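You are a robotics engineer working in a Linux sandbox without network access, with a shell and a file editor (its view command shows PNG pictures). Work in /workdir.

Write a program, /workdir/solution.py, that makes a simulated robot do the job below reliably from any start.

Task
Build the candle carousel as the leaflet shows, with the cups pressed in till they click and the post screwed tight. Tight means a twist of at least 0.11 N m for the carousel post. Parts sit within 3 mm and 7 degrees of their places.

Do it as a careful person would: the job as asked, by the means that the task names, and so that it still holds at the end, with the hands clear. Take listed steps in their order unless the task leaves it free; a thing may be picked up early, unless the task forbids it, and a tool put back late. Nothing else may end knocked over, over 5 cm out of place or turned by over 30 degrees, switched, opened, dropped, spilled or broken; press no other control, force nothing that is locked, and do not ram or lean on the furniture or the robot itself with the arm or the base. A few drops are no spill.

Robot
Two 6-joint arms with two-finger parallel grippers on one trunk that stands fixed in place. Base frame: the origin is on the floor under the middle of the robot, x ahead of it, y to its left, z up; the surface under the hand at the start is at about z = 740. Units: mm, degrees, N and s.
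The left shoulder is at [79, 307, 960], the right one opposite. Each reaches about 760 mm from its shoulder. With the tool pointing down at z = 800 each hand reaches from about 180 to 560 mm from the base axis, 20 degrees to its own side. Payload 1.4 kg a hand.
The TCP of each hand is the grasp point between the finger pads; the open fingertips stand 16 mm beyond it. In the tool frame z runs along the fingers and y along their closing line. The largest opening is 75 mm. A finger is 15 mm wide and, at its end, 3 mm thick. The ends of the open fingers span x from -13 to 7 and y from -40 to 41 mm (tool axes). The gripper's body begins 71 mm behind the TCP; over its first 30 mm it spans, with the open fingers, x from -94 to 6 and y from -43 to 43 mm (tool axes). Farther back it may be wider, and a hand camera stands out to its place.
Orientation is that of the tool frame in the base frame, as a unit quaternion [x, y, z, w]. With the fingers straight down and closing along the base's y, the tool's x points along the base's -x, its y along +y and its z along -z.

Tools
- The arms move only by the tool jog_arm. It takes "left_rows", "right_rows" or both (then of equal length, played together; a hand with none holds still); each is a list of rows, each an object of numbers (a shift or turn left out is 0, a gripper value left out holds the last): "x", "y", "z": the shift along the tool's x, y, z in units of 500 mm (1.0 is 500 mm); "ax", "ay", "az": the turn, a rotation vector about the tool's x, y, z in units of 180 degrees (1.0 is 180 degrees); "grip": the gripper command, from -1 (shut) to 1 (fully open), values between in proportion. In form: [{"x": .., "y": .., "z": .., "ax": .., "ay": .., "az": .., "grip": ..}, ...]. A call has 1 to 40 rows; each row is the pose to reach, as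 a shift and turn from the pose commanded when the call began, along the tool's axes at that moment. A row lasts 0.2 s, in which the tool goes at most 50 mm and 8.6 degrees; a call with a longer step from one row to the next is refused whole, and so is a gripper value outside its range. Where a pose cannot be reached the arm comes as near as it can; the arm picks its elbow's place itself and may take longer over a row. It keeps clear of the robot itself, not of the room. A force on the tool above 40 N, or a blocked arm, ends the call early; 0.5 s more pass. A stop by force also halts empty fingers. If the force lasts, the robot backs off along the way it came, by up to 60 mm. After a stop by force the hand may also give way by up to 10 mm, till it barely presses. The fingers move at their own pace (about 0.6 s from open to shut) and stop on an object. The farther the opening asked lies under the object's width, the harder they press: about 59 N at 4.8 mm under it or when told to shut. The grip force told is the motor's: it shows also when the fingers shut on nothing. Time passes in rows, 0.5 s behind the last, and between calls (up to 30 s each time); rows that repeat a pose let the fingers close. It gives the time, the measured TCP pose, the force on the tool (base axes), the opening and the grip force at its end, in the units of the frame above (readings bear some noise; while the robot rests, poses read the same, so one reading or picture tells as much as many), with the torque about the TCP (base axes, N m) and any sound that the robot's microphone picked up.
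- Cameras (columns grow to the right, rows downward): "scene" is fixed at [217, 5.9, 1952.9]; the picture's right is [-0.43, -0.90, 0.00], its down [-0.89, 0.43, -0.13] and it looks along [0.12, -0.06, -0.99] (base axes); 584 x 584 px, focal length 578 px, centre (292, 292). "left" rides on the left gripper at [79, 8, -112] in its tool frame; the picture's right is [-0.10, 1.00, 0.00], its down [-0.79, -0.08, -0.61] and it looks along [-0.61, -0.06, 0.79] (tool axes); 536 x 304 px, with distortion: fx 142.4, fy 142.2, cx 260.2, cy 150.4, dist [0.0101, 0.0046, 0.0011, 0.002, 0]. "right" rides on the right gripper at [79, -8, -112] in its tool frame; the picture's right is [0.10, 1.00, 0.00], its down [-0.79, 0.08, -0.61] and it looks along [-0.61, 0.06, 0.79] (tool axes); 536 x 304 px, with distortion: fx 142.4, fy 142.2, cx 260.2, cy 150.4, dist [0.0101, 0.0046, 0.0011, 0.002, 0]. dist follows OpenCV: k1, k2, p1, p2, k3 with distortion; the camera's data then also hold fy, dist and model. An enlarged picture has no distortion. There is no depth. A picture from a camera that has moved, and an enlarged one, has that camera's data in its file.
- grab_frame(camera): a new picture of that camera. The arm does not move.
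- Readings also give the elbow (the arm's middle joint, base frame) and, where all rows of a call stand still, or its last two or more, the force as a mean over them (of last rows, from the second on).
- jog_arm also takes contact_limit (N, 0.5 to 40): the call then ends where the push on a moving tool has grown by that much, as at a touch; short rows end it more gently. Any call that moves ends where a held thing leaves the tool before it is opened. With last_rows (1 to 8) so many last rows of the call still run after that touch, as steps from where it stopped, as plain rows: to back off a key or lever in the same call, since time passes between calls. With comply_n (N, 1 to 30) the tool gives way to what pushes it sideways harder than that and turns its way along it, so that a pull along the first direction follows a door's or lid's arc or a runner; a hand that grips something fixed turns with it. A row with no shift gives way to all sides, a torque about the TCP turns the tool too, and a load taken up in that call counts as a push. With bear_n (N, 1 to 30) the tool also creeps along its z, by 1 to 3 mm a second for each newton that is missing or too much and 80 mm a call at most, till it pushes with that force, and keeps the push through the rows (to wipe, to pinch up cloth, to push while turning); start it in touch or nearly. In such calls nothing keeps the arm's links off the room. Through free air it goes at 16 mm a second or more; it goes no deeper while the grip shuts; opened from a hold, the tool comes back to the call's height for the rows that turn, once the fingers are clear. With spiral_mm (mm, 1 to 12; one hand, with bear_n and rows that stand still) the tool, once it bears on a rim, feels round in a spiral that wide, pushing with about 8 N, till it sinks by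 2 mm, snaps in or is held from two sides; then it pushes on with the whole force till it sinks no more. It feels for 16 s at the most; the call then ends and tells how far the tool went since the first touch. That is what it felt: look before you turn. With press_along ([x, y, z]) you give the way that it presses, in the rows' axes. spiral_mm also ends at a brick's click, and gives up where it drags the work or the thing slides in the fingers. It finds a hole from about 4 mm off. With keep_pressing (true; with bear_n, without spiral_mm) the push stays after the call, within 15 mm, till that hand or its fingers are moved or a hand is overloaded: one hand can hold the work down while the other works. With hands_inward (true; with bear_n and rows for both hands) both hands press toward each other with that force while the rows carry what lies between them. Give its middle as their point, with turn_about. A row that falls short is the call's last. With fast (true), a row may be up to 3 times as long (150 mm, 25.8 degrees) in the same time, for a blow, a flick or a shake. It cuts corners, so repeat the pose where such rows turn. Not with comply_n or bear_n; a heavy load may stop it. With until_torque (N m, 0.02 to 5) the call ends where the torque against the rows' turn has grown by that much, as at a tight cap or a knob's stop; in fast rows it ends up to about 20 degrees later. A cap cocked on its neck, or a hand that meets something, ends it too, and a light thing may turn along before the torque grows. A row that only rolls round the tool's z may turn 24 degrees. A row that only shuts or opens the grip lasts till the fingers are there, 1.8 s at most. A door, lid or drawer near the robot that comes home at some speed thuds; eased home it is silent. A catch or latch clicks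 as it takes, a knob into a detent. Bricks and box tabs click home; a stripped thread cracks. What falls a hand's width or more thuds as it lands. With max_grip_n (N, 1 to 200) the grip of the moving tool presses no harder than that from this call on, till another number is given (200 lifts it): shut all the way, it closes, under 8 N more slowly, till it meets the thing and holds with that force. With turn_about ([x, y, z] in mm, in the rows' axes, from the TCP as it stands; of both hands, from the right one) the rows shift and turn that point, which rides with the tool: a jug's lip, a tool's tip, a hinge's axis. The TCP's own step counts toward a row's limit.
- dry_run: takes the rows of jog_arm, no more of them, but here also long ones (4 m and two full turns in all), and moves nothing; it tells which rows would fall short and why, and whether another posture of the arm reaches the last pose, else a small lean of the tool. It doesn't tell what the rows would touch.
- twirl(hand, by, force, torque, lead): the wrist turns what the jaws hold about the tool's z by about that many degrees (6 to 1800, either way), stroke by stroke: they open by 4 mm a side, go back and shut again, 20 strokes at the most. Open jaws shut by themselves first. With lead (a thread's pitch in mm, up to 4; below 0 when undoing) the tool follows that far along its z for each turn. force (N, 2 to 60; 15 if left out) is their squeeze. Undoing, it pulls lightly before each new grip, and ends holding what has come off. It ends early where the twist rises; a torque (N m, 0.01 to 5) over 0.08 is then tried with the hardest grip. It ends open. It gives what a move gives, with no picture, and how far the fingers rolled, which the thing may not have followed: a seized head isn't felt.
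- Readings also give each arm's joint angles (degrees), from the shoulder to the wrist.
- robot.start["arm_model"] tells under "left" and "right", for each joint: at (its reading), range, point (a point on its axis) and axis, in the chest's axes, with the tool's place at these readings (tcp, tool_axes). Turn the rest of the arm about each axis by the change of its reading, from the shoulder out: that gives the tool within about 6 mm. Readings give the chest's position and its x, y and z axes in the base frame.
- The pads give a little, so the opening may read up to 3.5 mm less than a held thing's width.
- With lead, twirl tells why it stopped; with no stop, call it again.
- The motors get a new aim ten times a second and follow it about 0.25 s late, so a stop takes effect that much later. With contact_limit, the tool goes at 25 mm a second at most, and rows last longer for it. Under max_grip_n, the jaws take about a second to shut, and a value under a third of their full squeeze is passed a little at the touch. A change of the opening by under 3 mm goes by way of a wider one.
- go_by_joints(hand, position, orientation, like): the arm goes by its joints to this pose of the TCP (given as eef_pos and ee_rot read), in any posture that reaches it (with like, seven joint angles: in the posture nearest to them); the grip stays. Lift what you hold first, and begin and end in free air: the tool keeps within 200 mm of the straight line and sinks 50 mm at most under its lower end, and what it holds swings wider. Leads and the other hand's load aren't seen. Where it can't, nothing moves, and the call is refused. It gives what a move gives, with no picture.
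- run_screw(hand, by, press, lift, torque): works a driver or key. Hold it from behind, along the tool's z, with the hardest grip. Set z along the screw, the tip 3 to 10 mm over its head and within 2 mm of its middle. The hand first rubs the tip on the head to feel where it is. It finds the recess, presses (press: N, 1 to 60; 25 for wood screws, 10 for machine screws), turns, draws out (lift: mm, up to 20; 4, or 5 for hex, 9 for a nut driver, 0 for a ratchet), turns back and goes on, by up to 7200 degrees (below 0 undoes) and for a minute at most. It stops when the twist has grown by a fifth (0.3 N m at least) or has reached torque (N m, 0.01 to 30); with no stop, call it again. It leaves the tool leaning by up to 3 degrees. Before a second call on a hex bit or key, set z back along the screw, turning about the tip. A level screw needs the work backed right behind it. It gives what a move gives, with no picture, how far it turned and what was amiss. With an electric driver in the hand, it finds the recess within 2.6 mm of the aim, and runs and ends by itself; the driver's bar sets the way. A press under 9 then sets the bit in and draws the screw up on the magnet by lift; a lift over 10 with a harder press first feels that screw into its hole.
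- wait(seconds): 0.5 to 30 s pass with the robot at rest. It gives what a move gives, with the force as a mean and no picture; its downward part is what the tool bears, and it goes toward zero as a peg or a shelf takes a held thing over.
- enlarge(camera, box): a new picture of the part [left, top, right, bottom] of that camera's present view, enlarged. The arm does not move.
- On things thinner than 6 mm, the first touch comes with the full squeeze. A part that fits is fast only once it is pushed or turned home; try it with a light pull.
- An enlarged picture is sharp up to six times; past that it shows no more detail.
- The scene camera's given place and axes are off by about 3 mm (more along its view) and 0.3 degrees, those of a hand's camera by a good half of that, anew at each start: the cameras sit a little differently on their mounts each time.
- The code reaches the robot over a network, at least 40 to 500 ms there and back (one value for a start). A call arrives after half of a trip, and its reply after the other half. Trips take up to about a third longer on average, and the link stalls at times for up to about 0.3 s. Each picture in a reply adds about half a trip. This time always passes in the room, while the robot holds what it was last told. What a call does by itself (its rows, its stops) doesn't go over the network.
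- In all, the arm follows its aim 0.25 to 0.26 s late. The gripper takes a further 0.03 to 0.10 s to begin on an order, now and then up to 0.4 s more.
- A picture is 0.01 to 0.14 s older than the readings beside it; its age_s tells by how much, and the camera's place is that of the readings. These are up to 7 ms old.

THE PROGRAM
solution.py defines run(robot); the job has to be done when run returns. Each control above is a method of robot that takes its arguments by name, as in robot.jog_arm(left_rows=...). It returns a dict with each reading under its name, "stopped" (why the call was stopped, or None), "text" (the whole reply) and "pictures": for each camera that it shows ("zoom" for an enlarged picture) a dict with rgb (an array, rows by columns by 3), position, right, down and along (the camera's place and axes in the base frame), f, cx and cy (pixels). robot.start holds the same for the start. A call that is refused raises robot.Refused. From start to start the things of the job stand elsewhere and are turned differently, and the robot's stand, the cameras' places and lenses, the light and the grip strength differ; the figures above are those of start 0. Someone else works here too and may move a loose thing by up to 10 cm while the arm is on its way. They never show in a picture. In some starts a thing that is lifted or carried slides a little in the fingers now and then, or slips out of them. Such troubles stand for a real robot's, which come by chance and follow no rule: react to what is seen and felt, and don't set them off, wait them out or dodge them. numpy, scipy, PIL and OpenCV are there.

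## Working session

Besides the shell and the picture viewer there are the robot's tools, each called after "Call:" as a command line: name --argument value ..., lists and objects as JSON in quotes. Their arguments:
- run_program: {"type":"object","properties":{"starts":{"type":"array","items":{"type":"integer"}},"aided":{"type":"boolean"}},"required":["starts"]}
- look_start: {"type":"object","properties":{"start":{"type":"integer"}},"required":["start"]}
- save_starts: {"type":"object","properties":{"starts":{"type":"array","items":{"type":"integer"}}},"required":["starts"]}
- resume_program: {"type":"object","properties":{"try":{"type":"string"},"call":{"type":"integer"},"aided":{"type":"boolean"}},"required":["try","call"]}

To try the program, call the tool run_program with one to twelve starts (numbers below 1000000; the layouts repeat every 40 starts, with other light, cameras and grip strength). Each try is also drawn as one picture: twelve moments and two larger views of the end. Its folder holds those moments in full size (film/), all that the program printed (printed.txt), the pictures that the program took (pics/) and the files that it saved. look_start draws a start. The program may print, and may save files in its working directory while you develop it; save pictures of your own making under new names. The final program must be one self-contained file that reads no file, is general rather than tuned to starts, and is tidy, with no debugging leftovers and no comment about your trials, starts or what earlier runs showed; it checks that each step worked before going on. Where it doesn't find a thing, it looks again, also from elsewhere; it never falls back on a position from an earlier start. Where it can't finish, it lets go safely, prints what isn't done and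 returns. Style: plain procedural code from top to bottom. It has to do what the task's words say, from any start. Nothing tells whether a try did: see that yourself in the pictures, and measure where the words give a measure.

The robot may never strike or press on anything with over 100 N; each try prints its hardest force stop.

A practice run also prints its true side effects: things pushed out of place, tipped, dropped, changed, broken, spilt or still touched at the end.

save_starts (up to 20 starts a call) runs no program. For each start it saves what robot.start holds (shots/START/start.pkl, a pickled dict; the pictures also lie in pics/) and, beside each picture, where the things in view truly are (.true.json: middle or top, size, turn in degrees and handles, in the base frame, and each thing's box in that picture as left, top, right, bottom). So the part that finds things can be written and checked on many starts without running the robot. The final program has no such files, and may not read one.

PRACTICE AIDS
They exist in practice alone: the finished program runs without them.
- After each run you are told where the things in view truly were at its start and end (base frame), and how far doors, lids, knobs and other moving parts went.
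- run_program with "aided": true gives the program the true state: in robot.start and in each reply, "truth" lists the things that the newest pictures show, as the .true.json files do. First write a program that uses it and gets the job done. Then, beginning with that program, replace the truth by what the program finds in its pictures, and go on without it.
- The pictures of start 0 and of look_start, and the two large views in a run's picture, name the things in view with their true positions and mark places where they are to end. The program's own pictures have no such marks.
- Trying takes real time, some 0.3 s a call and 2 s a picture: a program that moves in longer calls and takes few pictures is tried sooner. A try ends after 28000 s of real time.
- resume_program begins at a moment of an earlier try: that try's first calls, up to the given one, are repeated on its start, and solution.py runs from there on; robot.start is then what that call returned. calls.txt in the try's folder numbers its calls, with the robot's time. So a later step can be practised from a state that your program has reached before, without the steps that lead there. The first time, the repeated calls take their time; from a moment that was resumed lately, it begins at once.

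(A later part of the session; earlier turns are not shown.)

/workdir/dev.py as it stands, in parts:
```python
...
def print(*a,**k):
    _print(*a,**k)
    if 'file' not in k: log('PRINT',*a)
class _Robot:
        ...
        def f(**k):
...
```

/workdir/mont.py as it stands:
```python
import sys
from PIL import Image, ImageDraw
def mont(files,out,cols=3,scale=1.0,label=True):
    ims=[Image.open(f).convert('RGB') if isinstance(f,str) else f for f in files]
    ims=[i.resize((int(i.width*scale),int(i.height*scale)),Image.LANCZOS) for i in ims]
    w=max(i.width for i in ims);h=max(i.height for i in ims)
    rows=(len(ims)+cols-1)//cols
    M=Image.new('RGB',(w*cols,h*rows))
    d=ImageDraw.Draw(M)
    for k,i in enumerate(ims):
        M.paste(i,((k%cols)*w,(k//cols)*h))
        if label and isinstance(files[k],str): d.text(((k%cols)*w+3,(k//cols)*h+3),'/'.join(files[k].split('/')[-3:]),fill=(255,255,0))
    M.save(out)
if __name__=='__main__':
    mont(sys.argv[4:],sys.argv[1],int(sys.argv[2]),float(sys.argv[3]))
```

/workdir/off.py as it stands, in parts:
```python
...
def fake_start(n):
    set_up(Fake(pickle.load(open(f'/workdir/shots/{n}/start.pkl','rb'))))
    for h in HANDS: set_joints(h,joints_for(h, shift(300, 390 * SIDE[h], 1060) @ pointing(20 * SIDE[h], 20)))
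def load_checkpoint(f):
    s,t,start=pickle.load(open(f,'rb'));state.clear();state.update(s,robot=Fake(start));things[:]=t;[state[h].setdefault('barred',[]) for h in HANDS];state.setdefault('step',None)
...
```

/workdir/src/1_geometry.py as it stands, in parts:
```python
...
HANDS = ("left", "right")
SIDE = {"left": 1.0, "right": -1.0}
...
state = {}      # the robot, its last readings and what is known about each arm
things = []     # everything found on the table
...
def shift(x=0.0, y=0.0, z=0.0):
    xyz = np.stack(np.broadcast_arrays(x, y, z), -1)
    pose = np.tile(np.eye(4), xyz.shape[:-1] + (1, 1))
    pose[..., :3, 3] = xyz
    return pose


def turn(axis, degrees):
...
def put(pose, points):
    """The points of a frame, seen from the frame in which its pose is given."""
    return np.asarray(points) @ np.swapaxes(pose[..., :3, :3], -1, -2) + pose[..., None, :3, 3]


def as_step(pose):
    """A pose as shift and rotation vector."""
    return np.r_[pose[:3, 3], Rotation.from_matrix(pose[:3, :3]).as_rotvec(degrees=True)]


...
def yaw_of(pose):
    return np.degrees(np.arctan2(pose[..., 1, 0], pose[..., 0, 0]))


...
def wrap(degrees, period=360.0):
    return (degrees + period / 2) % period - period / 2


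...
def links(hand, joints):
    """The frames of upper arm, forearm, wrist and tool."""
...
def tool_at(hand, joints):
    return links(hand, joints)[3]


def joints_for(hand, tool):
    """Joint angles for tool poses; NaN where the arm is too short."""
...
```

```bash
cd /workdir; cat > cal2.py <<'EOF'
exec(open('off.py').read())
np.set_printoptions(precision=1,suppress=True,linewidth=200)
def truth(n):
    t=json.load(open(f'shots/{n}/pics/000_scene.true.json'))
    t=t if isinstance(t,list) else t['things']
    return [x for x in t if x['name']=='carousel base'][0]
for n in map(int,sys.argv[1:]):
    d=f'runs/042_start{n}';cp=min(glob.glob(d+'/cp*.pkl'),key=lambda f:int(f.split('cp')[-1][:-4]))
    load_checkpoint(cp);b=truth(n);print('== start',n,b['centre'],b['yaw'],things[0]['pose'][:2,3],yaw_of(things[0]['pose']))
    for h in HANDS: print(h,state[h]['offsets'],state[h]['root'])
    roots={h:state[h]['root'].copy() for h in HANDS}
    for h in HANDS: state[h]['root']=np.zeros(3)
    for hand,q,seen in state['sightings']:
        est=tool_at(hand,q)@seen
        yaw=b['yaw']+45
        yaw+=90*np.round((yaw_of(est)-yaw)/90) if abs(wrap(yaw_of(est)-yaw,90))<22 else 45+90*np.round((yaw_of(est)-yaw-45)/90)
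        B=shift(b['centre'][0],b['centre'][1],760)@turn(Z,yaw)
        T=B@inv(seen)
        print(hand[0],'q',q,'pitch %.0f'%(q[1]+q[2]+q[3]-90),'dq',joints_for(hand,T)-q,'tool err',as_step(inv(tool_at(hand,q))@T),'dist %.0f'%norm(seen[:3,3]))
EOF
python cal2.py 27 25 24
```

```text
== start 27 [396.0, -48.0, 756.0] 20.0 [381.5 -56.3] 63.81065072720495
left [ 0.3  0.   0.4  2.3 -0.1 -1.5] [-2.3 -2.7 -3.9]
right [-1.2  0.6 -1.7  7.4  1.9 -1.7] [  2.3   2.7 -11.4]
r q [40.6 32.7 58.6 75.  90.2  0.9] pitch 76 dq [-1.2  5.7 -7.3  7.8  1.8 -2.9] tool err [  8.4 -16.4   6.3   1.9   6.2  -1.8] dist 225
r q [ 49.6  31.1  63.8  82.5 103.4 -77.6] pitch 87 dq [-2.   6.6 -8.6  8.2  1.7 -3.7] tool err [17.4 -2.3  8.9 -6.1  2.9 -3.3] dist 234
r q [ 51.8  24.4  64.6  82.6 101.9  82.8] pitch 82 dq [-1.7  4.7 -5.   6.3  2.  -3.3] tool err [-14.5 -12.3  12.8   6.5  -1.2  -3. ] dist 269
l q [49.1 34.5 50.  81.2 90.2  0.7] pitch 76 dq [-0.7 -0.1  1.6  0.8  0.3 -1.4] tool err [ 9.5  7.5  4.5 -0.5  2.3  0.7] dist 260
l q [ 48.2 -19.6 119.4  39.8  90.7   2. ] pitch 50 dq [-0.8  0.6  0.9  1.2  0.1 -1.7] tool err [12.3  6.   3.7 -0.6  2.6  1.2] dist 306
l q [ 56.   35.3  49.6  81.1 106.1  54. ] pitch 76 dq [-0.8  0.7  0.5  1.5  0.5 -1.4] tool err [ 1.  11.6  7.8 -2.7  1.1  1.5] dist 258
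l q [ 78.2 -12.9 102.5  62.7 119.7  48.8] pitch 62 dq [-0.6  0.2  1.7  1.   0.5 -1.7] tool err [ 8.  12.2  7.4 -2.6  1.3  2.6] dist 372
r q [ 10.2 -26.4 121.4  51.7  60.1 -41.8] pitch 57 dq [-0.4  4.7 -0.9  2.3  1.5 -1.8] tool err [16.3 -3.8 10.3 -2.3  4.9  1.5] dist 306
r q [ 48.1   5.2 122.6  16.6 104.5  30.7] pitch 54 dq [-2.2  4.6 -7.7  4.   0.5 -3.9] tool err [-26.7  -4.9  10.1   2.2   0.4  -2.3] dist 156
r q [14.9 38.8 92.9 53.4 62.6 67.2] pitch 95 dq [ 0.2  5.8 -9.   9.2  2.3 -1.5] tool err [-6.8  1.1  2.   5.9  0.   1. ] dist 96
r q [  20.1   36.    77.7   73.8   52.2 -110.8] pitch 97 dq [-0.7  6.9 -9.6  9.5  2.  -2.5] tool err [12.1  2.1 -0.5 -5.3 -0.1  2.1] dist 146
l q [ 62.1  58.4  46.   75.3 100.  -72.5] pitch 90 dq [-1.4  0.9  0.   1.7 -0.2 -2. ] tool err [12.4 -5.5  8.5  2.8  0.6  1. ] dist 112
l q [32.8 66.1 39.3 79.1 69.3 76.5] pitch 94 dq [-0.8  4.4 -7.6  5.9  0.4 -1.5] tool err [-8.5  3.9  0.8 -2.2  0.3 -0.3] dist 86
l q [ 27.5  39.   75.5  59.2  45.9 -84. ] pitch 84 dq [-1.   1.9 -2.   3.2 -0.3 -1.7] tool err [ 9.1 -2.4 -1.4  1.5 -0.  -1.2] dist 151
== start 25 [324.0, -161.0, 756.0] 2.0 [ 309.7 -168.6] 44.869806190135165
left [ 1.4  0.5  0.1 -1.6 -0.2 -2.2] [-6.9  2.1 -1.5]
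right [-3.1 -0.  -0.1  6.7 -1.5  0. ] [ 6.9 -2.1 -7.6]
r q [31.5 12.3 82.2 79.  90.1  1.6] pitch 84 dq [-2.9  3.9 -3.3  5.6 -1.1 -1.9] tool err [  8.8 -14.    2.6  -0.8   6.2   1.1] dist 251
r q [ 55.6   8.1  90.2  79.6  99.9 -64.9] pitch 88 dq [-5.1  2.9 -1.7  5.2 -1.2 -3.8] tool err [26.9  5.8  9.7 -7.1  1.6  0.2] dist 253
r q [ 9.3 10.8 87.3 83.  71.1 64.5] pitch 91 dq [-1.2  6.5 -6.7  7.2 -0.8 -0.3] tool err [-5.8  2.4 -1.   5.1  3.4  3.1] dist 267
l q [64.  28.8 62.3 68.4 90.2  1.2] pitch 69 dq [ 1.  -1.3  3.1 -3.   0.8 -0.6] tool err [ 0.5 -4.6  4.4 -0.4 -1.1  1.5] dist 262
l q [ 72.2  43.4  40.2  82.7 111.7  55.9] pitch 76 dq [ 1.  -1.2  3.7 -3.1  0.8 -0.4] tool err [ 6.2 -4.8  3.9  0.4 -0.9  1.1] dist 253
l q [ 32.2  22.7  71.3  74.4  54.1 -66.1] pitch 78 dq [ 0.2 -1.5  2.7 -2.8  0.3 -1.2] tool err [ 0.3  1.5  2.3 -1.1 -0.3  2.3] dist 320
l q [ 63.3 -30.5 124.7  42.1  92.1   4.5] pitch 46 dq [ 2.3 -1.1  1.3 -1.3  1.9 -0.3] tool err [ 1.5 -4.8  0.1 -0.3 -1.2  1.9] dist 374
r q [ 79.9 -12.7 106.3  82.2 123.7  92.2] pitch 86 dq [-6.3 -1.1  3.3  1.2 -0.5 -6.4] tool err [-13.4 -29.5  19.8   6.3   0.3  -3. ] dist 300
r q [ 35.1 -19.7 144.1  18.9  92.6   3.9] pitch 53 dq [-5.8  5.3 -3.5  2.4 -4.2 -3.8] tool err [  0.5 -19.    8.6  -0.7   4.2   0.9] dist 135
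r q [  16.3    7.5  123.5   53.1   61.  -109.1] pitch 94 dq [-3.1  5.9 -5.1  7.1 -1.3 -2.6] tool err [ 9.8  6.8 -1.2 -4.4 -3.4  4. ] dist 107
r q [33.2 46.8 66.7 80.3 90.8  1.2] pitch 104 dq [ -2.7   6.7 -10.2  10.2  -0.2  -1.2] tool err [  4.5 -17.6  -3.6  -0.9   6.7   1.3] dist 135
l q [ 56.2  61.3  34.7  76.1  65.7 -67.2] pitch 82 dq [ 0.1 -0.8  2.9 -3.   0.5 -1.2] tool err [ 1.6  4.5  5.  -1.   0.1  1.7] dist 114
l q [ 61.2  27.3 106.8   3.3  90.7   3.2] pitch 47 dq [ 0.4 -0.   1.5 -2.4  0.6 -1.7] tool err [ 2.7 -0.1  2.4 -0.3 -0.9  1.9] dist 106
l q [ 72.2  61.6  35.8  77.8 116.1  80.5] pitch 85 dq [ 0.6 -0.3  2.3 -2.5  0.5 -0.7] tool err [ 6.4 -2.6  4.9  0.6 -0.5  1. ] dist 132
== start 24 [291.0, -28.0, 756.0] 92.0 [297.3 -29.8] 46.612019522931455
left [ 0.6 -0.3  0.4 -2.5  2.1  0.1] [-1.6 -2.6 -2.1]
right [-0.5  0.   0.2 -0.1  1.9  0.5] [ 1.6  2.6 -1.8]
r q [52.7 19.1 78.5 74.5 90.   1.5] pitch 82 dq [ 1.2  0.1  0.7 -0.5  2.7  1.6] tool err [0.8 0.6 3.3 2.6 0.1 0.5] dist 230
r q [ 54.7  17.2  82.1  81.8  97.5 -83.2] pitch 91 dq [ 1.1  0.5  0.  -0.2  2.1  1.9] tool err [-1.5 -0.9  0.6  0.1  2.1  0.7] dist 240
r q [64.8 15.9 79.6 83.2 96.1 83.9] pitch 89 dq [ 0.9  0.2  0.7 -0.3  2.3  1.5] tool err [-0.4 -0.4  5.1  0.6 -2.2  0.5] dist 269
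l q [57.  16.2 77.6 72.  90.1  1.6] pitch 76 dq [ 2.4 -1.6  2.6 -3.4  3.   2. ] tool err [-3.3 -7.7  2.3 -2.3 -2.6  0.2] dist 256
l q [ 15.4   0.6  99.9  76.   50.3 -80.2] pitch 87 dq [ 1.2 -2.   2.2 -3.1  2.3  1. ] tool err [ 1.8  0.9  2.1 -1.9  1.8  1.8] dist 307
l q [ 66.   14.6  75.2  81.  104.8  56.1] pitch 81 dq [ 3.  -1.1  2.2 -2.9  3.2  2.8] tool err [  5.4 -10.5   0.6   0.7  -3.7  -0.5] dist 284
l q [ 41.7  22.5  73.7  84.1  74.3 -78.6] pitch 90 dq [ 1.9 -1.3  2.2 -3.5  2.7  1.8] tool err [-4.8  4.2  2.5 -2.7  2.1  0.7] dist 246
r q [ 12.8 -34.  124.2  66.9  56.3 -53. ] pitch 67 dq [ 0.5 -1.5  1.4 -0.6  1.8  1.4] tool err [6.2 1.6 0.5 1.3 1.1 0.6] dist 312
r q [44.3 57.1 48.9 82.9 85.3 17.2] pitch 99 dq [ 0.8  0.7 -0.8  0.   2.4  1.4] tool err [-2.4  0.1  3.1  2.4 -0.8  0.6] dist 119
r q [ 51.4 -11.5 142.2  11.4  89.3   1.4] pitch 52 dq [ 0.8  0.   0.8 -0.7  2.4  1. ] tool err [ 3.7 -2.2  1.5  2.   0.1  0.3] dist 136
r q [29.8 32.  90.9 64.6 67.5 68.6] pitch 97 dq [ 1.2 -0.6  0.9 -1.1  2.7  1.8] tool err [-0.2 -0.9  5.2  0.7 -2.7  0.4] dist 131
l q [28.8 56.5 66.8 78.3 50.1 60.1] pitch 112 dq [ 1.3 -2.8  5.5 -6.4  1.6  1.4] tool err [-1.1  1.4 11.4  0.9 -2.8  1.9] dist 105
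l q [ 44.2   6.5 138.5  -1.   67.2 -26.4] pitch 54 dq [ 1.7 -1.1  1.7 -3.2  3.2  1.2] tool err [-3.2 -0.3  0.9 -2.8 -0.8  1. ] dist 100
l q [ 74.6  40.8  74.7  77.9 113.9 -65.9] pitch 103 dq [ 2.   1.2 -0.6 -1.8  2.9  2.9] tool err [-10.6   7.   -3.1  -3.2   2.2  -1.6] dist 152
```

```bash
cd /workdir; cat > cal3.py <<'EOF'
exec(open('off.py').read())
np.set_printoptions(precision=1,suppress=True,linewidth=200)
def truth(n):
    t=json.load(open(f'shots/{n%40}/pics/000_scene.true.json'))
    t=t if isinstance(t,list) else t['things']
    return [x for x in t if x['name']=='carousel base'][0]
def data(d):
    n=int(d.split('start')[1]);cp=min(glob.glob(d+'/cp*.pkl'),key=lambda f:int(f.split('cp')[-1][:-4]))
    load_checkpoint(cp);b=truth(n);est=things[0]['pose'].copy();cal={h:(state[h]['offsets'].copy(),state[h]['root'].copy()) for h in HANDS}
    for h in HANDS: state[h]['root']=np.zeros(3)
    out=[]
    for hand,q,seen in state['sightings']:
        e=tool_at(hand,q)@seen;yaw=b['yaw']+45;yaw+=90*np.round((yaw_of(e)-yaw)/90)
        out.append((hand,q,seen,shift(b['centre'][0],b['centre'][1],760)@turn(Z,yaw)))
    return out,est,cal,b
if __name__=='__main__':
  for d in sorted(glob.glob('runs/04[02]_start*')):
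    S,est,cal,b=data(d)
    print(d[5:],'base err',est[:2,3]-b['centre'][:2])
    for h in HANDS:
        L=[s for s in S if s[0]==h]
        def res(v):
            return np.array([as_step(inv(B)@tool_at(h,q+v[:6])@seen) for _,q,seen,B in L])
        r=least_squares(lambda v:np.r_[3*np.arcsinh(res(v)/[3,3,3,1,1,1]).ravel(),v/10],np.zeros(6))
        R=res(r.x)
        print('   ',h[0],'true offs',r.x,'mine',cal[h][0],cal[h][1],'res mm',norm(R[:,:3],axis=1),'deg',norm(R[:,3:],axis=1))
EOF
python cal3.py
```

```text
040_start42 base err [9.2 3.4]
    l true offs [ 0.2 -0.   0.2  0.   0.3  0.2] mine [-0.7  0.2 -0.3 -0.   0.3  0.1] [ 1.  -1.7 -1.8] res mm [1.3 1.  2.  3.1 1.2 1.9 3.5] deg [0.5 0.3 0.6 0.6 0.3 0.2 0.4]
    r true offs [ 0.4 -0.8  1.3 -2.   0.9  1.3] mine [-0.   0.3 -0.3 -1.9  0.6  0.2] [-1.   1.7 -0.6] res mm [2.8 4.6 6.2 3.6 3.4 2.2 8.9] deg [0.9 0.7 0.5 1.  0.8 0.7 0.8]
040_start44 base err [-1.6  4.9]
    l true offs [-1.6  1.  -0.1  2.6 -0.4 -0.2] mine [-1.6  0.2  0.7  3.  -0.4  0.8] [ 3.   0.6 -2.5] res mm [1.7 3.8 1.5 4.9 2.9 2.4 4.3] deg [0.2 0.7 0.5 1.1 0.6 0.9 0.8]
    r true offs [-0.3 -0.4  0.8 -0.9 -0.9  1.3] mine [ 0.3 -0.  -0.3 -0.4 -0.9  0.8] [-3.  -0.6 -2.8] res mm [2.1 0.5 2.5 3.6 3.4 2.7 1.4] deg [0.5 0.2 0.6 0.6 1.1 0.5 0.5]
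040_start45 base err [12.9 -5.8]
    l true offs [ 1.1 -2.4  3.8 -4.5  0.8  0.4] mine [ 0.7  0.2  0.  -3.9  0.8 -0.1] [-2.   0.2  0.3] res mm [ 1.9 10.6  7.   4.9  9.9  0.7  7.3] deg [0.9 1.  0.8 0.9 0.7 0.9 0.8]
    r true offs [ 0.5 -0.6  1.2 -1.1  1.8  2.8] mine [-0.6  0.1  0.  -0.9  1.7  1.9] [ 2.  -0.2 -1. ] res mm [1.7 2.4 3.7 4.3 3.6 0.2 3.5] deg [0.9 0.8 0.8 0.9 0.6 0.8 0.4]
040_start46 base err [ 0.9 -2.7]
    l true offs [-1.4  0.3  0.7  0.5 -2.7 -2.9] mine [-1.1  0.5  0.3  0.5 -2.7 -3.1] [ 1.5  0.5 -0.6] res mm [1.  2.2 1.1 3.7 0.8 1.2 2.5] deg [0.6 0.2 0.9 0.6 0.4 0.4 0.8]
    r true offs [ 0.4 -0.2  0.6 -0.6  1.4  2.6] mine [-0.1 -0.3 -0.  -0.1  1.4  2.5] [-1.5 -0.5 -3.3] res mm [1.8 2.9 2.7 2.6 1.8 1.5 3.1] deg [0.5 0.5 0.5 0.5 0.6 0.2 0.6]
040_start48 base err [-3.7 -7.9]
    l true offs [-0.3 -0.3  0.9 -0.3  0.6  5.2] mine [ 0.4 -0.1  0.3 -0.1  0.6  5.1] [-2.2 -1.5 -2.6] res mm [1.  2.6 3.6 2.4 4.2 2.5 0.5] deg [0.7 0.6 0.4 1.1 0.8 0.9 0.5]
    r true offs [-0.5  1.  -0.2  2.4  1.7 -1.6] mine [-1.   0.1 -0.6  4.1  1.7 -1.4] [ 2.2  1.5 -7.3] res mm [ 1.2  5.3  4.9  4.6  6.8 10.9  6.3] deg [0.3 0.6 0.9 0.6 0.7 0.7 0.7]
040_start49 base err [2.9 1.2]
    l true offs [ 0.2  0.1  0.8 -0.3  1.4  0.3] mine [ 0.   0.2  0.5 -0.2  1.4  0.4] [ 0.7  1.4 -0.7] res mm [1.1 1.7 2.1 2.1 2.6 1.2 2.1] deg [0.4 0.2 0.3 0.5 0.4 0.2 0.5]
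    r true offs [ 0.4 -0.6  1.2 -1.   1.5  2.8] mine [ 0.5 -0.2 -0.  -0.4  1.5  2.5] [-0.7 -1.4 -3.1] res mm [2.2 3.4 3.6 2.3 2.7 0.3 2.6] deg [0.3 0.5 0.2 0.3 0.5 0.3 0.5]
040_start50 base err [15.2 12.7]
    l true offs [-1.1  0.4  0.6  0.5 -1.7 -2.9] mine [-2.7  0.3  0.6  0.6 -1.7 -3.1] [ 4.3 -0.  -0.7] res mm [0.8 2.5 1.  2.  1.3 2.3 1.8] deg [0.5 0.2 1.  0.4 0.7 0.6 0.3]
    r true offs [-0.3 -3.3  4.3 -4.8 -1.7  4.5] mine [ 0.2  0.5 -0.8 -4.1 -1.8  3.7] [-4.3  0.  -0.9] res mm [ 5.9 12.1 11.3 10.5 14.9 18.3  3.2] deg [0.9 0.9 1.1 0.4 0.4 0.5 0.9]
040_start52 base err [ 6.6 -0.4]
    l true offs [-0.  -0.9  1.8 -2.2 -1.2 -1.9] mine [-0.3 -0.2 -0.9 -0.7 -1.2 -1.9] [-0.2  2.6 -7.6] res mm [2.6 5.4 4.3 6.1 2.9 3.1 2.8] deg [0.5 0.5 0.6 0.6 0.8 0.7 0.7]
    r true offs [-0.1 -0.7  1.7 -1.6 -0.1  2.4] mine [-0.4  0.3 -0.9 -0.3 -0.2  1.9] [ 0.2 -2.6 -4.8] res mm [0.7 5.9 5.5 2.6 4.9 4.  2. ] deg [0.9 0.9 0.8 1.1 0.6 1.  0.5]
040_start55 base err [2.5 5.4]
    l true offs [-0.2  0.6  0.6  0.6  0.9 -2.6] mine [-0.8  0.   0.4  1.3  0.9 -2.4] [ 1.1 -0.6 -3.8] res mm [0.5 0.8 1.2 2.1 4.3 2.7 3. ] deg [0.2 0.3 0.4 0.3 0.3 0.4 0.2]
    r true offs [-0.4 -0.7  1.3 -1.1 -0.7  2. ] mine [-0.1  0.1  0.2 -1.  -0.7  1.7] [-1.1  0.6 -0. ] res mm [2.4 0.9 3.1 5.2 4.1 1.4 4.2] deg [0.4 0.2 0.6 0.5 0.5 0.4 0.5]
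040_start56 base err [2.4 1. ]
    l true offs [-0.5  0.2  0.8  0.4  0.9 -0.5] mine [-0.7 -0.  -0.2  1.7  0.8 -0.2] [ 3.6 -0.9 -6.2] res mm [1.4 1.2 3.5 2.8 5.1 4.8 4.5] deg [0.4 0.3 0.9 0.4 0.5 1.  0.7]
    r true offs [ 2.1  0.2 -0.3 -1.6  3.6 -0.4] mine [ 1.7  0.3 -2.2 -0.3  3.6 -1.3] [-3.6  0.9 -7.4] res mm [1.2 2.5 2.8 3.6 3.  2.4 1.8] deg [0.9 1.2 0.7 1.  0.2 0.9 0.3]
042_start20 base err [ 7.8 10.1]
    l true offs [ 0.1  0.8 -0.1  1.2  2.3  0.1] mine [-1.   0.3 -0.2  1.8  2.3  0.2] [ 2.5  0.5 -3.4] res mm [0.7 1.5 0.7 2.9 2.4 2.2 2. ] deg [0.1 0.4 0.4 0.2 0.2 0.4 0.4]
    r true offs [-0.2 -2.2  2.9 -3.2 -1.2  1.7] mine [ 0.7  0.2 -1.5 -1.6 -1.3  1.3] [-2.5 -0.5 -4.1] res mm [ 3.4  7.  10.  11.8  9.   9.3  5. ] deg [0.5 0.6 0.5 0.5 0.7 0.6 0.7]
042_start21 base err [-9.6 -1.2]
    l true offs [-0.4  0.3  0.3  0.5  0.6 -2.9] mine [ 0.4 -0.  -0.4  1.7  0.6 -2.8] [-2.3  1.  -5.2] res mm [0.5 2.6 4.  2.8 4.9 2.4 2.7] deg [0.2 0.3 0.4 0.7 0.5 0.6 0.4]
    r true offs [-1.8  1.3 -0.2  2.5 -1.1 -1. ] mine [-1.1 -0.1  0.7  3.2 -1.1  0.2] [ 2.3 -1.  -4.8] res mm [ 1.6  2.3  4.1  4.8 10.   6.2  3.7] deg [0.5 1.  0.6 0.6 0.7 0.4 1.2]
042_start22 base err [13.8  6.6]
    l true offs [ 0.3 -0.7  1.3 -1.6  0.6 -0.4] mine [-0.9  0.2  0.1 -1.6  0.6 -0.9] [ 2.1 -0.9 -0.5] res mm [0.8 4.3 2.6 2.9 2.2 0.5 4.1] deg [0.7 0.6 0.5 0.7 0.5 0.6 0.6]
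    r true offs [ 0.9 -2.4  3.9 -4.9 -0.5 -2.5] mine [ 0.5  0.5 -0.2 -4.3 -0.7 -3.5] [-2.1  0.9  1.8] res mm [ 1.7 10.5  5.7  7.6  0.8  8.2  7.9] deg [1.  1.  1.1 0.7 1.  0.7 0.6]
042_start23 base err [  0.1 -19. ]
    l true offs [ 0.4 -2.3  3.  -3.5 -0.6  3.5] mine [ 1.2  0.4 -0.6 -3.1 -1.   3. ] [-4.8 -0.1 -0.3] res mm [ 3.7  8.6  9.2  7.5 11.5 11.7 12.1] deg [0.7 0.8 0.6 0.8 0.6 0.4 1. ]
    r true offs [-0.   1.4 -1.1  2.2  1.  -0.3] mine [-2.   0.1  0.5  2.4  1.  -0.8] [ 4.8  0.1 -1.4] res mm [2.  7.1 1.9 6.4 6.3 7.2 3.6] deg [0.3 0.4 0.5 0.2 0.6 0.4 0.4]
042_start24 base err [ 6.3 -1.8]
    l true offs [ 1.4 -0.8  1.5 -3.1  2.2  1.2] mine [ 0.6 -0.3  0.4 -2.5  2.1  0.1] [-1.6 -2.6 -2.1] res mm [3.  3.1 4.5 0.2 1.9 2.7 2.8] deg [0.6 0.7 0.7 0.5 1.5 0.9 1.3]
    r true offs [ 0.5  0.1  0.6 -0.5  1.9  1. ] mine [-0.5  0.   0.2 -0.1  1.9  0.5] [ 1.6  2.6 -1.8] res mm [1.1 2.9 2.8 1.8 2.5 1.4 1.9] deg [0.7 0.3 0.5 0.7 0.6 0.4 1.1]
042_start25 base err [-14.3  -7.6]
    l true offs [ 0.1  0.2  0.8 -1.6 -0.1 -1.5] mine [ 1.4  0.5  0.1 -1.6 -0.2 -2.2] [-6.9  2.1 -1.5] res mm [2.4 3.1 2.5 4.5 3.2 1.9 2.6] deg [0.7 0.7 0.8 0.8 0.7 0.7 0.6]
    r true offs [-3.2  4.2 -3.6  5.9 -1.2 -2.2] mine [-3.1 -0.  -0.1  6.7 -1.5  0. ] [ 6.9 -2.1 -7.6] res mm [ 1.7 11.8  7.  21.7 18.4  2.1 13.3] deg [0.4 0.2 1.3 1.2 2.9 1.2 1.4]
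042_start26 base err [-0.2 -6.5]
    l true offs [ 0.1 -0.   0.9 -1.6 -0.6 -0.6] mine [ 0.4  0.4 -1.6  0.1 -0.6 -1.4] [-2.1 -2.3 -8.8] res mm [1.5 4.4 3.6 2.4 2.6 3.  2.3] deg [0.7 0.8 0.8 0.8 0.8 1.3 0.8]
    r true offs [ 0.   1.  -0.2  0.4  1.8 -4.2] mine [-1.  -0.2  0.2  1.4  1.6 -4.1] [ 2.1  2.3 -4.9] res mm [0.4 1.2 3.9 6.6 7.3 4.2 5.4] deg [0.7 0.7 1.  0.7 0.8 0.5 0.4]
042_start27 base err [-14.5  -8.3]
    l true offs [-1.2  0.3  1.   1.2 -0.2 -1.9] mine [ 0.3  0.   0.4  2.3 -0.1 -1.5] [-2.3 -2.7 -3.9] res mm [0.7 2.  1.2 3.  1.5 5.9 3.2] deg [0.5 0.2 0.6 0.6 0.2 0.7 0.8]
    r true offs [-0.9  6.  -7.9  8.3  1.9 -2.7] mine [-1.2  0.6 -1.7  7.4  1.9 -1.7] [  2.3   2.7 -11.4] res mm [ 1.7  6.4  7.5 26.2 32.8  7.4  1.4] deg [0.2 0.3 0.3 0.8 5.1 0.6 0.5]
042_start28 base err [16.  -9.8]
    l true offs [ 0.7 -3.8  5.2 -5.5 -0.4  3.8] mine [ 0.5  0.2 -0.6 -4.3 -0.5  2.7] [-3.   1.2  1.4] res mm [ 3.5 11.1  4.  20.8 14.8  1.3 10.1] deg [0.8 0.3 1.1 1.1 0.3 1.1 0.8]
    r true offs [ 0.  -1.   1.7 -1.9 -0.3 -0.8] mine [-1.4 -0.   0.4 -2.  -0.2 -1.1] [ 3.  -1.2  0.4] res mm [2.1 1.9 3.  8.1 2.6 1.  3.5] deg [0.9 1.  0.4 0.8 0.5 0.4 0.9]
042_start29 base err [ 7.4 -1.4]
    l true offs [ 0.3 -0.3  1.1 -1.3  0.5  1.7] mine [-0.2  0.3 -0.1 -1.   0.4  0.7] [-0.5  0.3 -1.8] res mm [1.3 1.8 5.1 5.1 3.1 4.1 1.4] deg [0.6 0.7 0.5 1.1 0.8 0.5 0.9]
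    r true offs [ 0.2 -0.8  1.5 -2.1 -0.2 -1.3] mine [-0.6 -0.1  0.1 -1.6 -0.2 -1.5] [ 0.5 -0.3 -1.7] res mm [2.2 1.1 1.  5.8 1.5 3.6 1.8] deg [0.5 0.2 1.  0.6 0.5 0.6 0.5]
```

```bash
cd /workdir; cat > cal4.py <<'EOF'
src=open('cal3.py').read().split("if __name__")[0];exec(src)
D=[]
for d in sorted(glob.glob('runs/04[02]_start*')):
    S,est,cal,b=data(d)
    for h in HANDS:
        L=[s for s in S if s[0]==h]
        D.append((d[5:],h,np.array([s[1] for s in L]),np.array([s[2] for s in L]),np.array([s[3] for s in L])))
pickle.dump(D,open('/tmp/cal.pkl','wb'))
def steps(E): return np.c_[E[:,:3,3],Rotation.from_matrix(E[:,:3,:3]).as_rotvec(degrees=True)]
def model(h,q,v,k):
    T=tool_at(h,q+v[:6]);p=T[:,:3,3].copy()
    for j in range(3):
        w=v[:6].copy();w[3+j]=0
        T[:,:3,3]+=k[j]*(tool_at(h,q+w)[:,:3,3]-p)
    return T
def fit_all(k,show=False):
    tot=0
    for d,h,q,seen,B in D:
        res=lambda v:steps(inv(B)@model(h,q,v,k)@seen)
        r=least_squares(lambda v:np.r_[3*np.arcsinh(res(v)/[3,3,3,1,1,1]).ravel(),v/10],np.zeros(6));tot+=r.cost
        if show: R=res(r.x);print(d,h[0],r.x,'res mm',norm(R[:,:3],axis=1),'deg',norm(R[:,3:],axis=1))
    return tot
if __name__=='__main__':
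    for k in ([0,0,0],[.5,0,0],[1,0,0],[1,1,0],[1,1,1],[.7,.7,.7],[1.3,1,1],[1,0,1]): print(k,round(fit_all(k)))
    fit_all([1,1,1],True)
EOF
python cal4.py
```

```text
[0, 0, 0] 2545
[0.5, 0, 0] 2161
[1, 0, 0] 1993
[1, 1, 0] 2141
[1, 1, 1] 2269
[0.7, 0.7, 0.7] 2189
[1.3, 1, 1] 2244
[1, 0, 1] 2123
040_start42 l [ 0.1 -0.2  0.6 -0.5  0.3  0.1] res mm [1.2 1.5 1.9 3.4 0.7 1.7 3.9] deg [0.3 0.1 0.3 0.4 0.1 0.1 0.2]
040_start42 r [ 0.3 -0.  -0.  -2.   0.9  1.1] res mm [1.1 3.5 4.3 3.6 3.3 2.6 7.8] deg [0.6 0.4 0.7 0.6 0.5 0.4 0.9]
040_start44 l [-1.6 -0.2  2.2  1.9 -0.7 -0.3] res mm [1.5 0.7 2.5 5.3 0.7 5.9 1.9] deg [0.4 0.5 0.9 0.8 0.7 0.7 1.2]
040_start44 r [ 0.1  0.1  0.1 -0.9 -0.8  1.7] res mm [2.3 1.  2.9 2.9 4.4 2.8 2.1] deg [0.4 0.3 0.8 0.6 1.  0.6 0.7]
040_start45 l [ 1.1 -0.2  0.  -3.6  1.   0.2] res mm [1.  5.5 6.1 5.4 3.6 4.6 3.6] deg [0.2 0.2 0.3 0.6 0.3 0.4 0.7]
040_start45 r [ 0.3 -0.1  0.5 -1.2  2.   2.5] res mm [1.6 2.5 4.8 3.4 6.5 1.5 2.2] deg [0.5 0.6 0.5 0.4 0.5 0.4 0.3]
040_start46 l [-0.8 -0.2  1.4 -0.1 -2.6 -2.5] res mm [1.  5.1 5.9 4.2 1.6 3.5 4.2] deg [0.7 0.3 0.9 0.6 0.6 0.4 0.8]
040_start46 r [ 0.2  0.1  0.1 -0.5  1.7  2.4] res mm [1.4 1.8 0.2 3.7 3.9 1.6 2.8] deg [0.3 0.7 0.3 0.7 0.5 0.4 0.5]
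040_start48 l [-0.1 -0.2  0.9 -0.6  0.8  5.4] res mm [1.6 3.4 4.9 1.8 4.9 6.7 0.7] deg [0.4 0.4 0.5 1.  0.5 0.6 0.3]
040_start48 r [-0.9  0.   1.5  2.2  1.9 -1.9] res mm [ 3.2  2.9  4.2  5.1  2.4 12.1  3.5] deg [0.3 0.9 0.9 0.5 0.2 0.7 0.4]
040_start49 l [-0.1  0.1  0.7 -0.3  1.4 -0. ] res mm [0.7 1.3 2.3 2.2 3.3 1.2 2.9] deg [0.2 0.3 0.5 0.4 0.4 0.4 0.5]
040_start49 r [ 0.2 -0.   0.4 -0.9  1.7  2.5] res mm [2.1 5.9 4.  4.5 5.5 1.1 1.1] deg [0.1 0.4 0.3 0.4 0.3 0.2 0.4]
040_start50 l [-0.9  0.1  1.2  0.1 -1.7 -2.7] res mm [1.2 6.2 4.2 2.3 0.9 2.8 1.9] deg [0.6 0.3 1.1 0.5 0.8 0.7 0.4]
040_start50 r [ 0.6 -0.4  0.6 -4.7 -1.5  5.2] res mm [ 2.2 10.6 12.5 10.7  8.   3.5 10.2] deg [0.5 0.7 0.9 1.  0.7 0.4 0.9]
040_start52 l [ 0.2  0.4 -0.1 -2.  -1.2 -1.8] res mm [2.1 4.7 6.5 4.2 4.  3.1 3.5] deg [0.3 0.2 0.7 0.5 0.7 0.5 0.7]
040_start52 r [ 0.1  0.1  0.5 -1.5 -0.2  2.6] res mm [1.1 4.6 5.3 2.1 4.7 5.1 2.6] deg [0.8 0.8 0.5 1.3 0.7 0.8 0.5]
040_start55 l [-0.6  0.2  1.1  0.5  1.  -2.9] res mm [1.2 0.5 1.2 1.1 6.1 2.5 4. ] deg [0.4 0.3 0.5 0.6 0.2 0.4 0.5]
040_start55 r [-0.  -0.1  0.5 -0.9 -0.7  2.4] res mm [2.7 1.  2.7 4.3 5.2 2.7 4.9] deg [0.4 0.3 0.7 0.7 0.5 0.6 0.7]
040_start56 l [-0.7  0.   1.   0.5  1.2 -0.8] res mm [1.5 0.6 3.  2.9 3.5 5.2 4.3] deg [0.2 0.2 0.7 0.7 0.3 0.9 0.6]
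040_start56 r [ 1.2  0.8 -1.3 -1.6  4.2 -1.2] res mm [ 1.   5.8  1.1  1.3  5.4 11.   3.8] deg [0.5 1.  0.3 0.5 0.4 0.3 0.3]
042_start20 l [-0.5  0.3  0.9  0.8  2.3 -0.4] res mm [1.1 2.2 1.8 0.9 3.8 0.9 2.2] deg [0.4 0.6 0.7 0.7 0.6 0.4 0.4]
042_start20 r [ 0.  -0.2  0.1 -2.8 -1.4  1.8] res mm [ 5.6  5.5 10.9  9.3  3.7 10.4  1.1] deg [0.6 0.2 0.8 0.4 0.4 0.8 0.4]
042_start21 l [-0.6  0.2  0.4  0.8  0.8 -3.1] res mm [1.5 2.2 3.8 3.6 1.6 4.2 3.7] deg [0.4 0.4 0.5 0.4 0.3 0.7 0.2]
042_start21 r [-1.6 -0.   1.8  2.2 -1.2 -0.8] res mm [1.2 3.2 1.8 4.4 9.1 5.5 5.1] deg [0.7 0.5 0.5 0.8 0.5 0.7 0.8]
042_start22 l [ 0.2  0.1  0.  -1.5  0.8 -0.5] res mm [0.2 2.8 1.8 2.4 2.4 2.4 2.3] deg [0.2 0.2 0.2 0.3 0.2 0.2 0.3]
042_start22 r [ 0.9  0.  -0.5 -3.7 -0.4 -2.5] res mm [1.5 5.1 5.3 9.  5.8 1.7 3.6] deg [0.5 0.5 0.4 0.9 0.6 0.3 0.7]
042_start23 l [ 0.6 -0.8  0.6 -3.4 -0.7  3.7] res mm [ 4.6  8.  10.1  7.3  4.6  5.6  9.1] deg [0.3 0.3 0.6 0.4 0.5 0.8 0.5]
042_start23 r [-0.3  0.4  0.6  1.9  1.  -0.6] res mm [0.7 6.7 2.6 4.2 5.4 5.  4.8] deg [0.2 0.4 0.3 0.2 0.3 0.2 0.2]
042_start24 l [ 1.   1.  -0.9 -2.7  2.7  0.9] res mm [1.4 3.6 3.1 2.1 5.2 5.1 3.8] deg [0.3 0.5 0.3 0.1 1.3 0.3 1.1]
042_start24 r [-0.1  0.5  0.1 -0.5  2.2  0.5] res mm [0.6 3.5 2.1 1.9 3.5 1.3 2.1] deg [0.4 0.2 0.3 0.7 0.4 0.3 0.8]
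042_start25 l [ 0.1  0.9 -0.5 -1.5  0.1 -1.5] res mm [1.7 3.  2.6 3.2 4.7 2.6 2.6] deg [0.5 0.5 0.4 0.5 0.6 0.5 0.5]
042_start25 r [-2.9 -1.1  1.9  5.9 -1.3 -1.9] res mm [ 2.3 10.2  9.1 19.7 19.7  5.3  5.9] deg [0.6 0.2 1.1 1.3 3.  0.9 1.3]
042_start26 l [ 0.3  0.9 -0.4 -1.5 -0.5 -0.4] res mm [1.1 3.6 3.6 2.9 3.7 3.1 2.1] deg [0.5 0.7 0.6 0.7 0.5 1.1 0.7]
042_start26 r [-0.6  0.8  0.   0.5  2.1 -4.7] res mm [2.5 5.8 5.2 5.3 1.  6.  5.5] deg [0.2 0.3 0.6 1.3 0.6 1.  0.5]
042_start27 l [-1.2 -0.3  1.8  1.4 -0.  -1.9] res mm [0.4 1.6 1.7 3.  2.1 2.7 4. ] deg [0.6 0.4 0.6 0.5 0.3 0.5 0.5]
042_start27 r [-1.5  0.7  0.4  5.3  2.1 -3.2] res mm [ 5.7  7.5 10.2 12.6 41.4  6.1  1.3] deg [0.5 0.4 0.5 1.2 5.5 0.6 0.7]
042_start28 l [ 1.2 -1.2  0.8 -4.5 -0.2  4.1] res mm [ 4.2 10.   4.2 12.2  3.7  6.4  4.7] deg [0.5 1.1 0.6 0.7 0.8 0.7 0.3]
042_start28 r [ 0.2 -0.1  0.1 -1.7 -0.  -0.6] res mm [1.8 1.9 2.9 4.2 3.  3.9 2.2] deg [0.4 0.7 0.4 0.4 0.3 0.2 0.6]
042_start29 l [ 0.3  0.3  0.2 -1.3  0.6  1.6] res mm [0.8 1.9 5.1 4.1 5.5 2.6 2.6] deg [0.3 0.4 0.6 0.7 0.5 0.4 0.7]
042_start29 r [ 0.2  0.6 -0.3 -1.9 -0.1 -1.2] res mm [1.8 1.8 2.  2.7 3.4 3.1 0.5] deg [0.3 0.2 0.9 0.5 0.4 0.5 0.3]
```

```bash
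cd /workdir; cat > cal5.py <<'EOF'
exec(open('off.py').read())
np.set_printoptions(precision=1,suppress=True,linewidth=200,formatter=dict(float=lambda x:'%6.1f'%x))
fake_start(0)
D=pickle.load(open('/tmp/cal.pkl','rb'))
for d,h,q,seen,B in D:
    if d[-2:]+h[0] not in sys.argv[1:]: continue
    print(d,h)
    T=B@inv(seen);R=tool_at(h,q);W=links(h,q)[2]
    for qq,t,r,w,s in zip(q,T,R,W,seen):
        A=turn(Z,-SIDE[h]*qq[0])[:3,:3]
        rot=Rotation.from_matrix(t[:3,:3]@r[:3,:3].T).as_rotvec(degrees=True)
        cam=put(t,[state[h]['mount'][:3,3]])[0]-put(r,[state[h]['mount'][:3,3]])[0]
        print(qq,'pitch %3.0f'%(qq[1:4].sum()-90),'dp',A.T@(t-r)[:3,3],'rot',A.T@rot,'d %.0f'%norm(s[:3,3]))
EOF
python cal5.py 50r 25r 27r 28l 23l 20r 45l 22r
```

```text
040_start45 left
[  38.7   37.0   48.6   74.1   90.0    1.0] pitch  70 dp [   0.2   -8.9    1.7] rot [   0.8   -3.9   -0.3] d 259
[  37.5   -5.7  109.7   41.8   89.7    1.0] pitch  56 dp [  -2.4   -8.6    5.5] rot [   0.8   -3.9   -0.3] d 305
[   9.8   24.5   68.7   76.7   53.7  -66.4] pitch  80 dp [  -1.0   -0.2    1.6] rot [   0.6   -3.6   -0.6] d 320
[  57.3   33.8   51.7   83.6  118.3   62.2] pitch  79 dp [   4.8  -15.1    0.0] rot [   1.4   -3.7   -0.4] d 304
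[  36.8   62.1   34.2   68.7   81.6  -21.0] pitch  75 dp [  -1.2   -7.4   -0.6] rot [   0.9   -3.6   -0.3] d 113
[  43.5   32.6   98.2   13.1  109.4   22.6] pitch  54 dp [  -1.4   -9.3    5.2] rot [   1.0   -3.8   -0.3] d 105
[  53.6   58.8   40.5   78.7  133.2   82.7] pitch  88 dp [   4.0  -12.4   -1.8] rot [   1.5   -3.5   -0.5] d 149
040_start50 right
[  20.2   35.8   49.6   80.7   90.1    1.2] pitch  76 dp [  -3.1    7.2    1.8] rot [   2.6   -4.7   -4.2] d 259
[  23.7  -13.6  116.9   43.3   93.4    0.5] pitch  57 dp [  -4.0    9.4    7.8] rot [   3.6   -4.9   -3.1] d 306
[  -8.8   17.6   77.8   77.4   55.2  -74.8] pitch  83 dp [  -3.6   -6.8    4.1] rot [   2.3   -2.3   -3.6] d 327
[  50.5   21.2   75.8   75.3  128.0   66.5] pitch  82 dp [   5.4   15.7   -1.4] rot [   2.0   -6.8   -3.7] d 308
[  27.6   62.0   40.9   82.0   95.6  -87.4] pitch  95 dp [  -6.5    3.0   -3.8] rot [   1.6   -4.5   -5.1] d 90
[  22.8   63.3   34.6   81.2  105.0   64.0] pitch  89 dp [  -2.4    6.9   -2.2] rot [   1.7   -5.4   -4.5] d 98
[  22.6   12.1  122.2    6.4   93.0   -2.6] pitch  51 dp [  -3.5    6.5    9.2] rot [   3.8   -4.8   -2.7] d 150
042_start20 right
[  24.4   21.9   71.3   72.9   90.4    1.0] pitch  76 dp [  -1.8    8.1    1.8] rot [   1.2   -2.9   -1.5] d 256
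[  -8.6    7.5   93.5   72.3   54.0  -75.0] pitch  83 dp [  -3.1   -3.8    3.8] rot [   1.7   -1.9   -1.3] d 308
[  60.3   10.3   87.7   76.7  128.5   76.3] pitch  85 dp [   3.4   14.0   -0.6] rot [   0.8   -3.5   -1.4] d 322
[  27.1  -26.8  125.2   46.4   92.3    0.5] pitch  55 dp [  -3.9    8.2    6.2] rot [   1.8   -3.0   -0.7] d 307
[   6.6   59.7   56.1   75.9   64.7   68.3] pitch 102 dp [  -0.1   -3.0   -1.0] rot [   1.1   -2.4   -2.0] d 89
[  43.3   55.5   64.1   73.2  117.3  -70.5] pitch 103 dp [  -3.1    8.2   -6.2] rot [   0.4   -3.5   -2.2] d 86
[   9.7   48.9   59.4   83.2   60.8 -109.5] pitch 101 dp [  -1.3   -0.4    0.1] rot [   1.0   -2.3   -1.9] d 137
042_start22 right
[  35.9   39.6   47.5   73.1   90.2    0.6] pitch  70 dp [   2.3    9.2    1.9] rot [  -0.8   -4.2    3.0] d 254
[  37.3    1.4  102.3   42.6   90.4    1.7] pitch  56 dp [   0.2    9.7    7.1] rot [  -1.5   -4.3    3.0] d 311
[  11.1   32.7   56.5   79.8   55.2  -61.8] pitch  79 dp [   1.4    3.5    3.7] rot [   0.1   -5.9    2.7] d 323
[  60.8   38.7   49.3   81.1  125.8   67.7] pitch  79 dp [   6.1   18.7   -1.2] rot [  -0.6   -2.0    2.8] d 307
[  37.6   35.3   93.0   11.9   91.7    4.9] pitch  50 dp [  -0.6    8.8    7.4] rot [  -1.9   -4.0    2.9] d 114
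[  31.7   63.4   36.4   66.4   71.8  -42.9] pitch  76 dp [   2.5    9.1    0.6] rot [  -0.3   -4.8    3.1] d 99
[  44.3   57.6   38.5   67.8  115.3   51.9] pitch  74 dp [   1.2   11.7   -0.0] rot [  -0.8   -2.6    3.0] d 147
042_start23 left
[  45.5   28.8   61.9   57.2   90.3    0.9] pitch  58 dp [  -3.2  -10.8    4.6] rot [  -2.4   -3.5    2.3] d 314
[  44.4   -1.6  104.6   36.2   91.5   -2.4] pitch  49 dp [  -4.6  -11.0    6.7] rot [  -2.8   -3.7    1.7] d 371
[  67.8   17.9   57.8   79.7  117.9   37.3] pitch  65 dp [   2.5  -17.3    1.7] rot [  -1.6   -4.9    2.2] d 457
[   7.8   45.4   44.0   82.6   41.8  -78.0] pitch  82 dp [  -5.3    3.2    2.3] rot [  -1.3   -0.8    2.0] d 374
[  39.6   64.0   42.3   42.2   75.5  -24.4] pitch  58 dp [  -4.9   -5.0    4.0] rot [  -2.3   -2.5    2.5] d 98
[  58.7   62.7   38.5   50.8  132.3   45.0] pitch  62 dp [   0.5  -11.2    0.7] rot [  -1.5   -5.4    1.6] d 159
[   8.2   -4.6  105.8   49.2   50.8  -48.4] pitch  60 dp [  -7.0    2.5    6.1] rot [  -2.3   -1.5    1.8] d 448
042_start25 right
[  31.5   12.3   82.2   79.0   90.1    1.6] pitch  84 dp [  -8.9  -13.7   -3.6] rot [   1.1    6.2   -1.0] d 251
[  55.6    8.1   90.2   79.6   99.9  -64.9] pitch  88 dp [ -16.5  -23.2   -6.4] rot [   1.6    7.0   -1.3] d 253
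[   9.3   10.8   87.3   83.0   71.1   64.5] pitch  91 dp [   4.6   -4.4   -0.5] rot [   0.8    6.8   -1.0] d 267
[  79.9  -12.7  106.3   82.2  123.7   92.2] pitch  86 dp [ -29.2  -21.1  -11.9] rot [   0.6    6.9   -0.9] d 300
[  35.1  -19.7  144.1   18.9   92.6    3.9] pitch  53 dp [   3.2  -19.3   -7.3] rot [   1.5    4.1   -0.3] d 135
[  16.3    7.5  123.5   53.1   61.0 -109.1] pitch  94 dp [  -3.5  -10.6   -4.3] rot [   1.8    6.5   -1.1] d 107
[  33.2   46.8   66.7   80.3   90.8    1.2] pitch 104 dp [  -3.8  -17.4    4.9] rot [   0.7    6.6   -1.6] d 135
042_start27 right
[  40.6   32.7   58.6   75.0   90.2    0.9] pitch  76 dp [  -6.9  -16.3   -8.1] rot [  -2.2    6.2    1.3] d 225
[  49.6   31.1   63.8   82.5  103.4  -77.6] pitch  87 dp [  -1.3  -19.0   -4.6] rot [  -1.6    7.2    1.7] d 234
[  51.8   24.4   64.6   82.6  101.9   82.8] pitch  82 dp [  -8.9  -18.3  -10.7] rot [  -2.2    6.7    1.3] d 269
[  10.2  -26.4  121.4   51.7   60.1  -41.8] pitch  57 dp [   0.6   -6.7  -18.5] rot [  -2.0    5.3    0.2] d 306
[  48.1    5.2  122.6   16.6  104.5   30.7] pitch  54 dp [  19.7  -19.8    7.6] rot [  -2.5    2.0    0.5] d 156
[  14.9   38.8   92.9   53.4   62.6   67.2] pitch  95 dp [   3.2   -4.3   -4.7] rot [  -2.1    5.3    1.9] d 96
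[  20.1   36.0   77.7   73.8   52.2 -110.8] pitch  97 dp [   1.3   -9.8   -7.2] rot [  -1.6    5.3    1.6] d 146
042_start28 left
[  38.3   28.1   66.5   59.6   90.4    0.9] pitch  64 dp [  -1.6  -11.4    8.7] rot [  -1.8   -4.8    2.7] d 267
[  61.9   36.1   54.3   78.2  125.9   62.1] pitch  79 dp [   6.0  -19.9    5.1] rot [  -0.8   -6.3    2.4] d 312
[  19.6   42.1   42.8   84.4   63.4  -60.4] pitch  79 dp [  -5.3   -4.3    4.8] rot [  -1.3   -3.4    2.6] d 284
[  38.7  -21.9  121.3   40.7   91.8   -1.2] pitch  50 dp [  -5.2  -12.8   11.7] rot [  -2.4   -5.1    2.2] d 377
[  43.0   63.2   34.1   65.5  114.6   43.9] pitch  73 dp [  -1.6  -13.1    5.3] rot [  -1.3   -5.8    2.5] d 119
[  30.9   37.4   91.5   16.3   71.8  -23.6] pitch  55 dp [  -4.8   -9.5   11.8] rot [  -2.1   -3.8    2.3] d 109
[  30.5   58.7   42.3   71.5   75.2  -52.1] pitch  82 dp [  -4.1   -9.7    2.5] rot [  -1.2   -3.8    2.9] d 130
```

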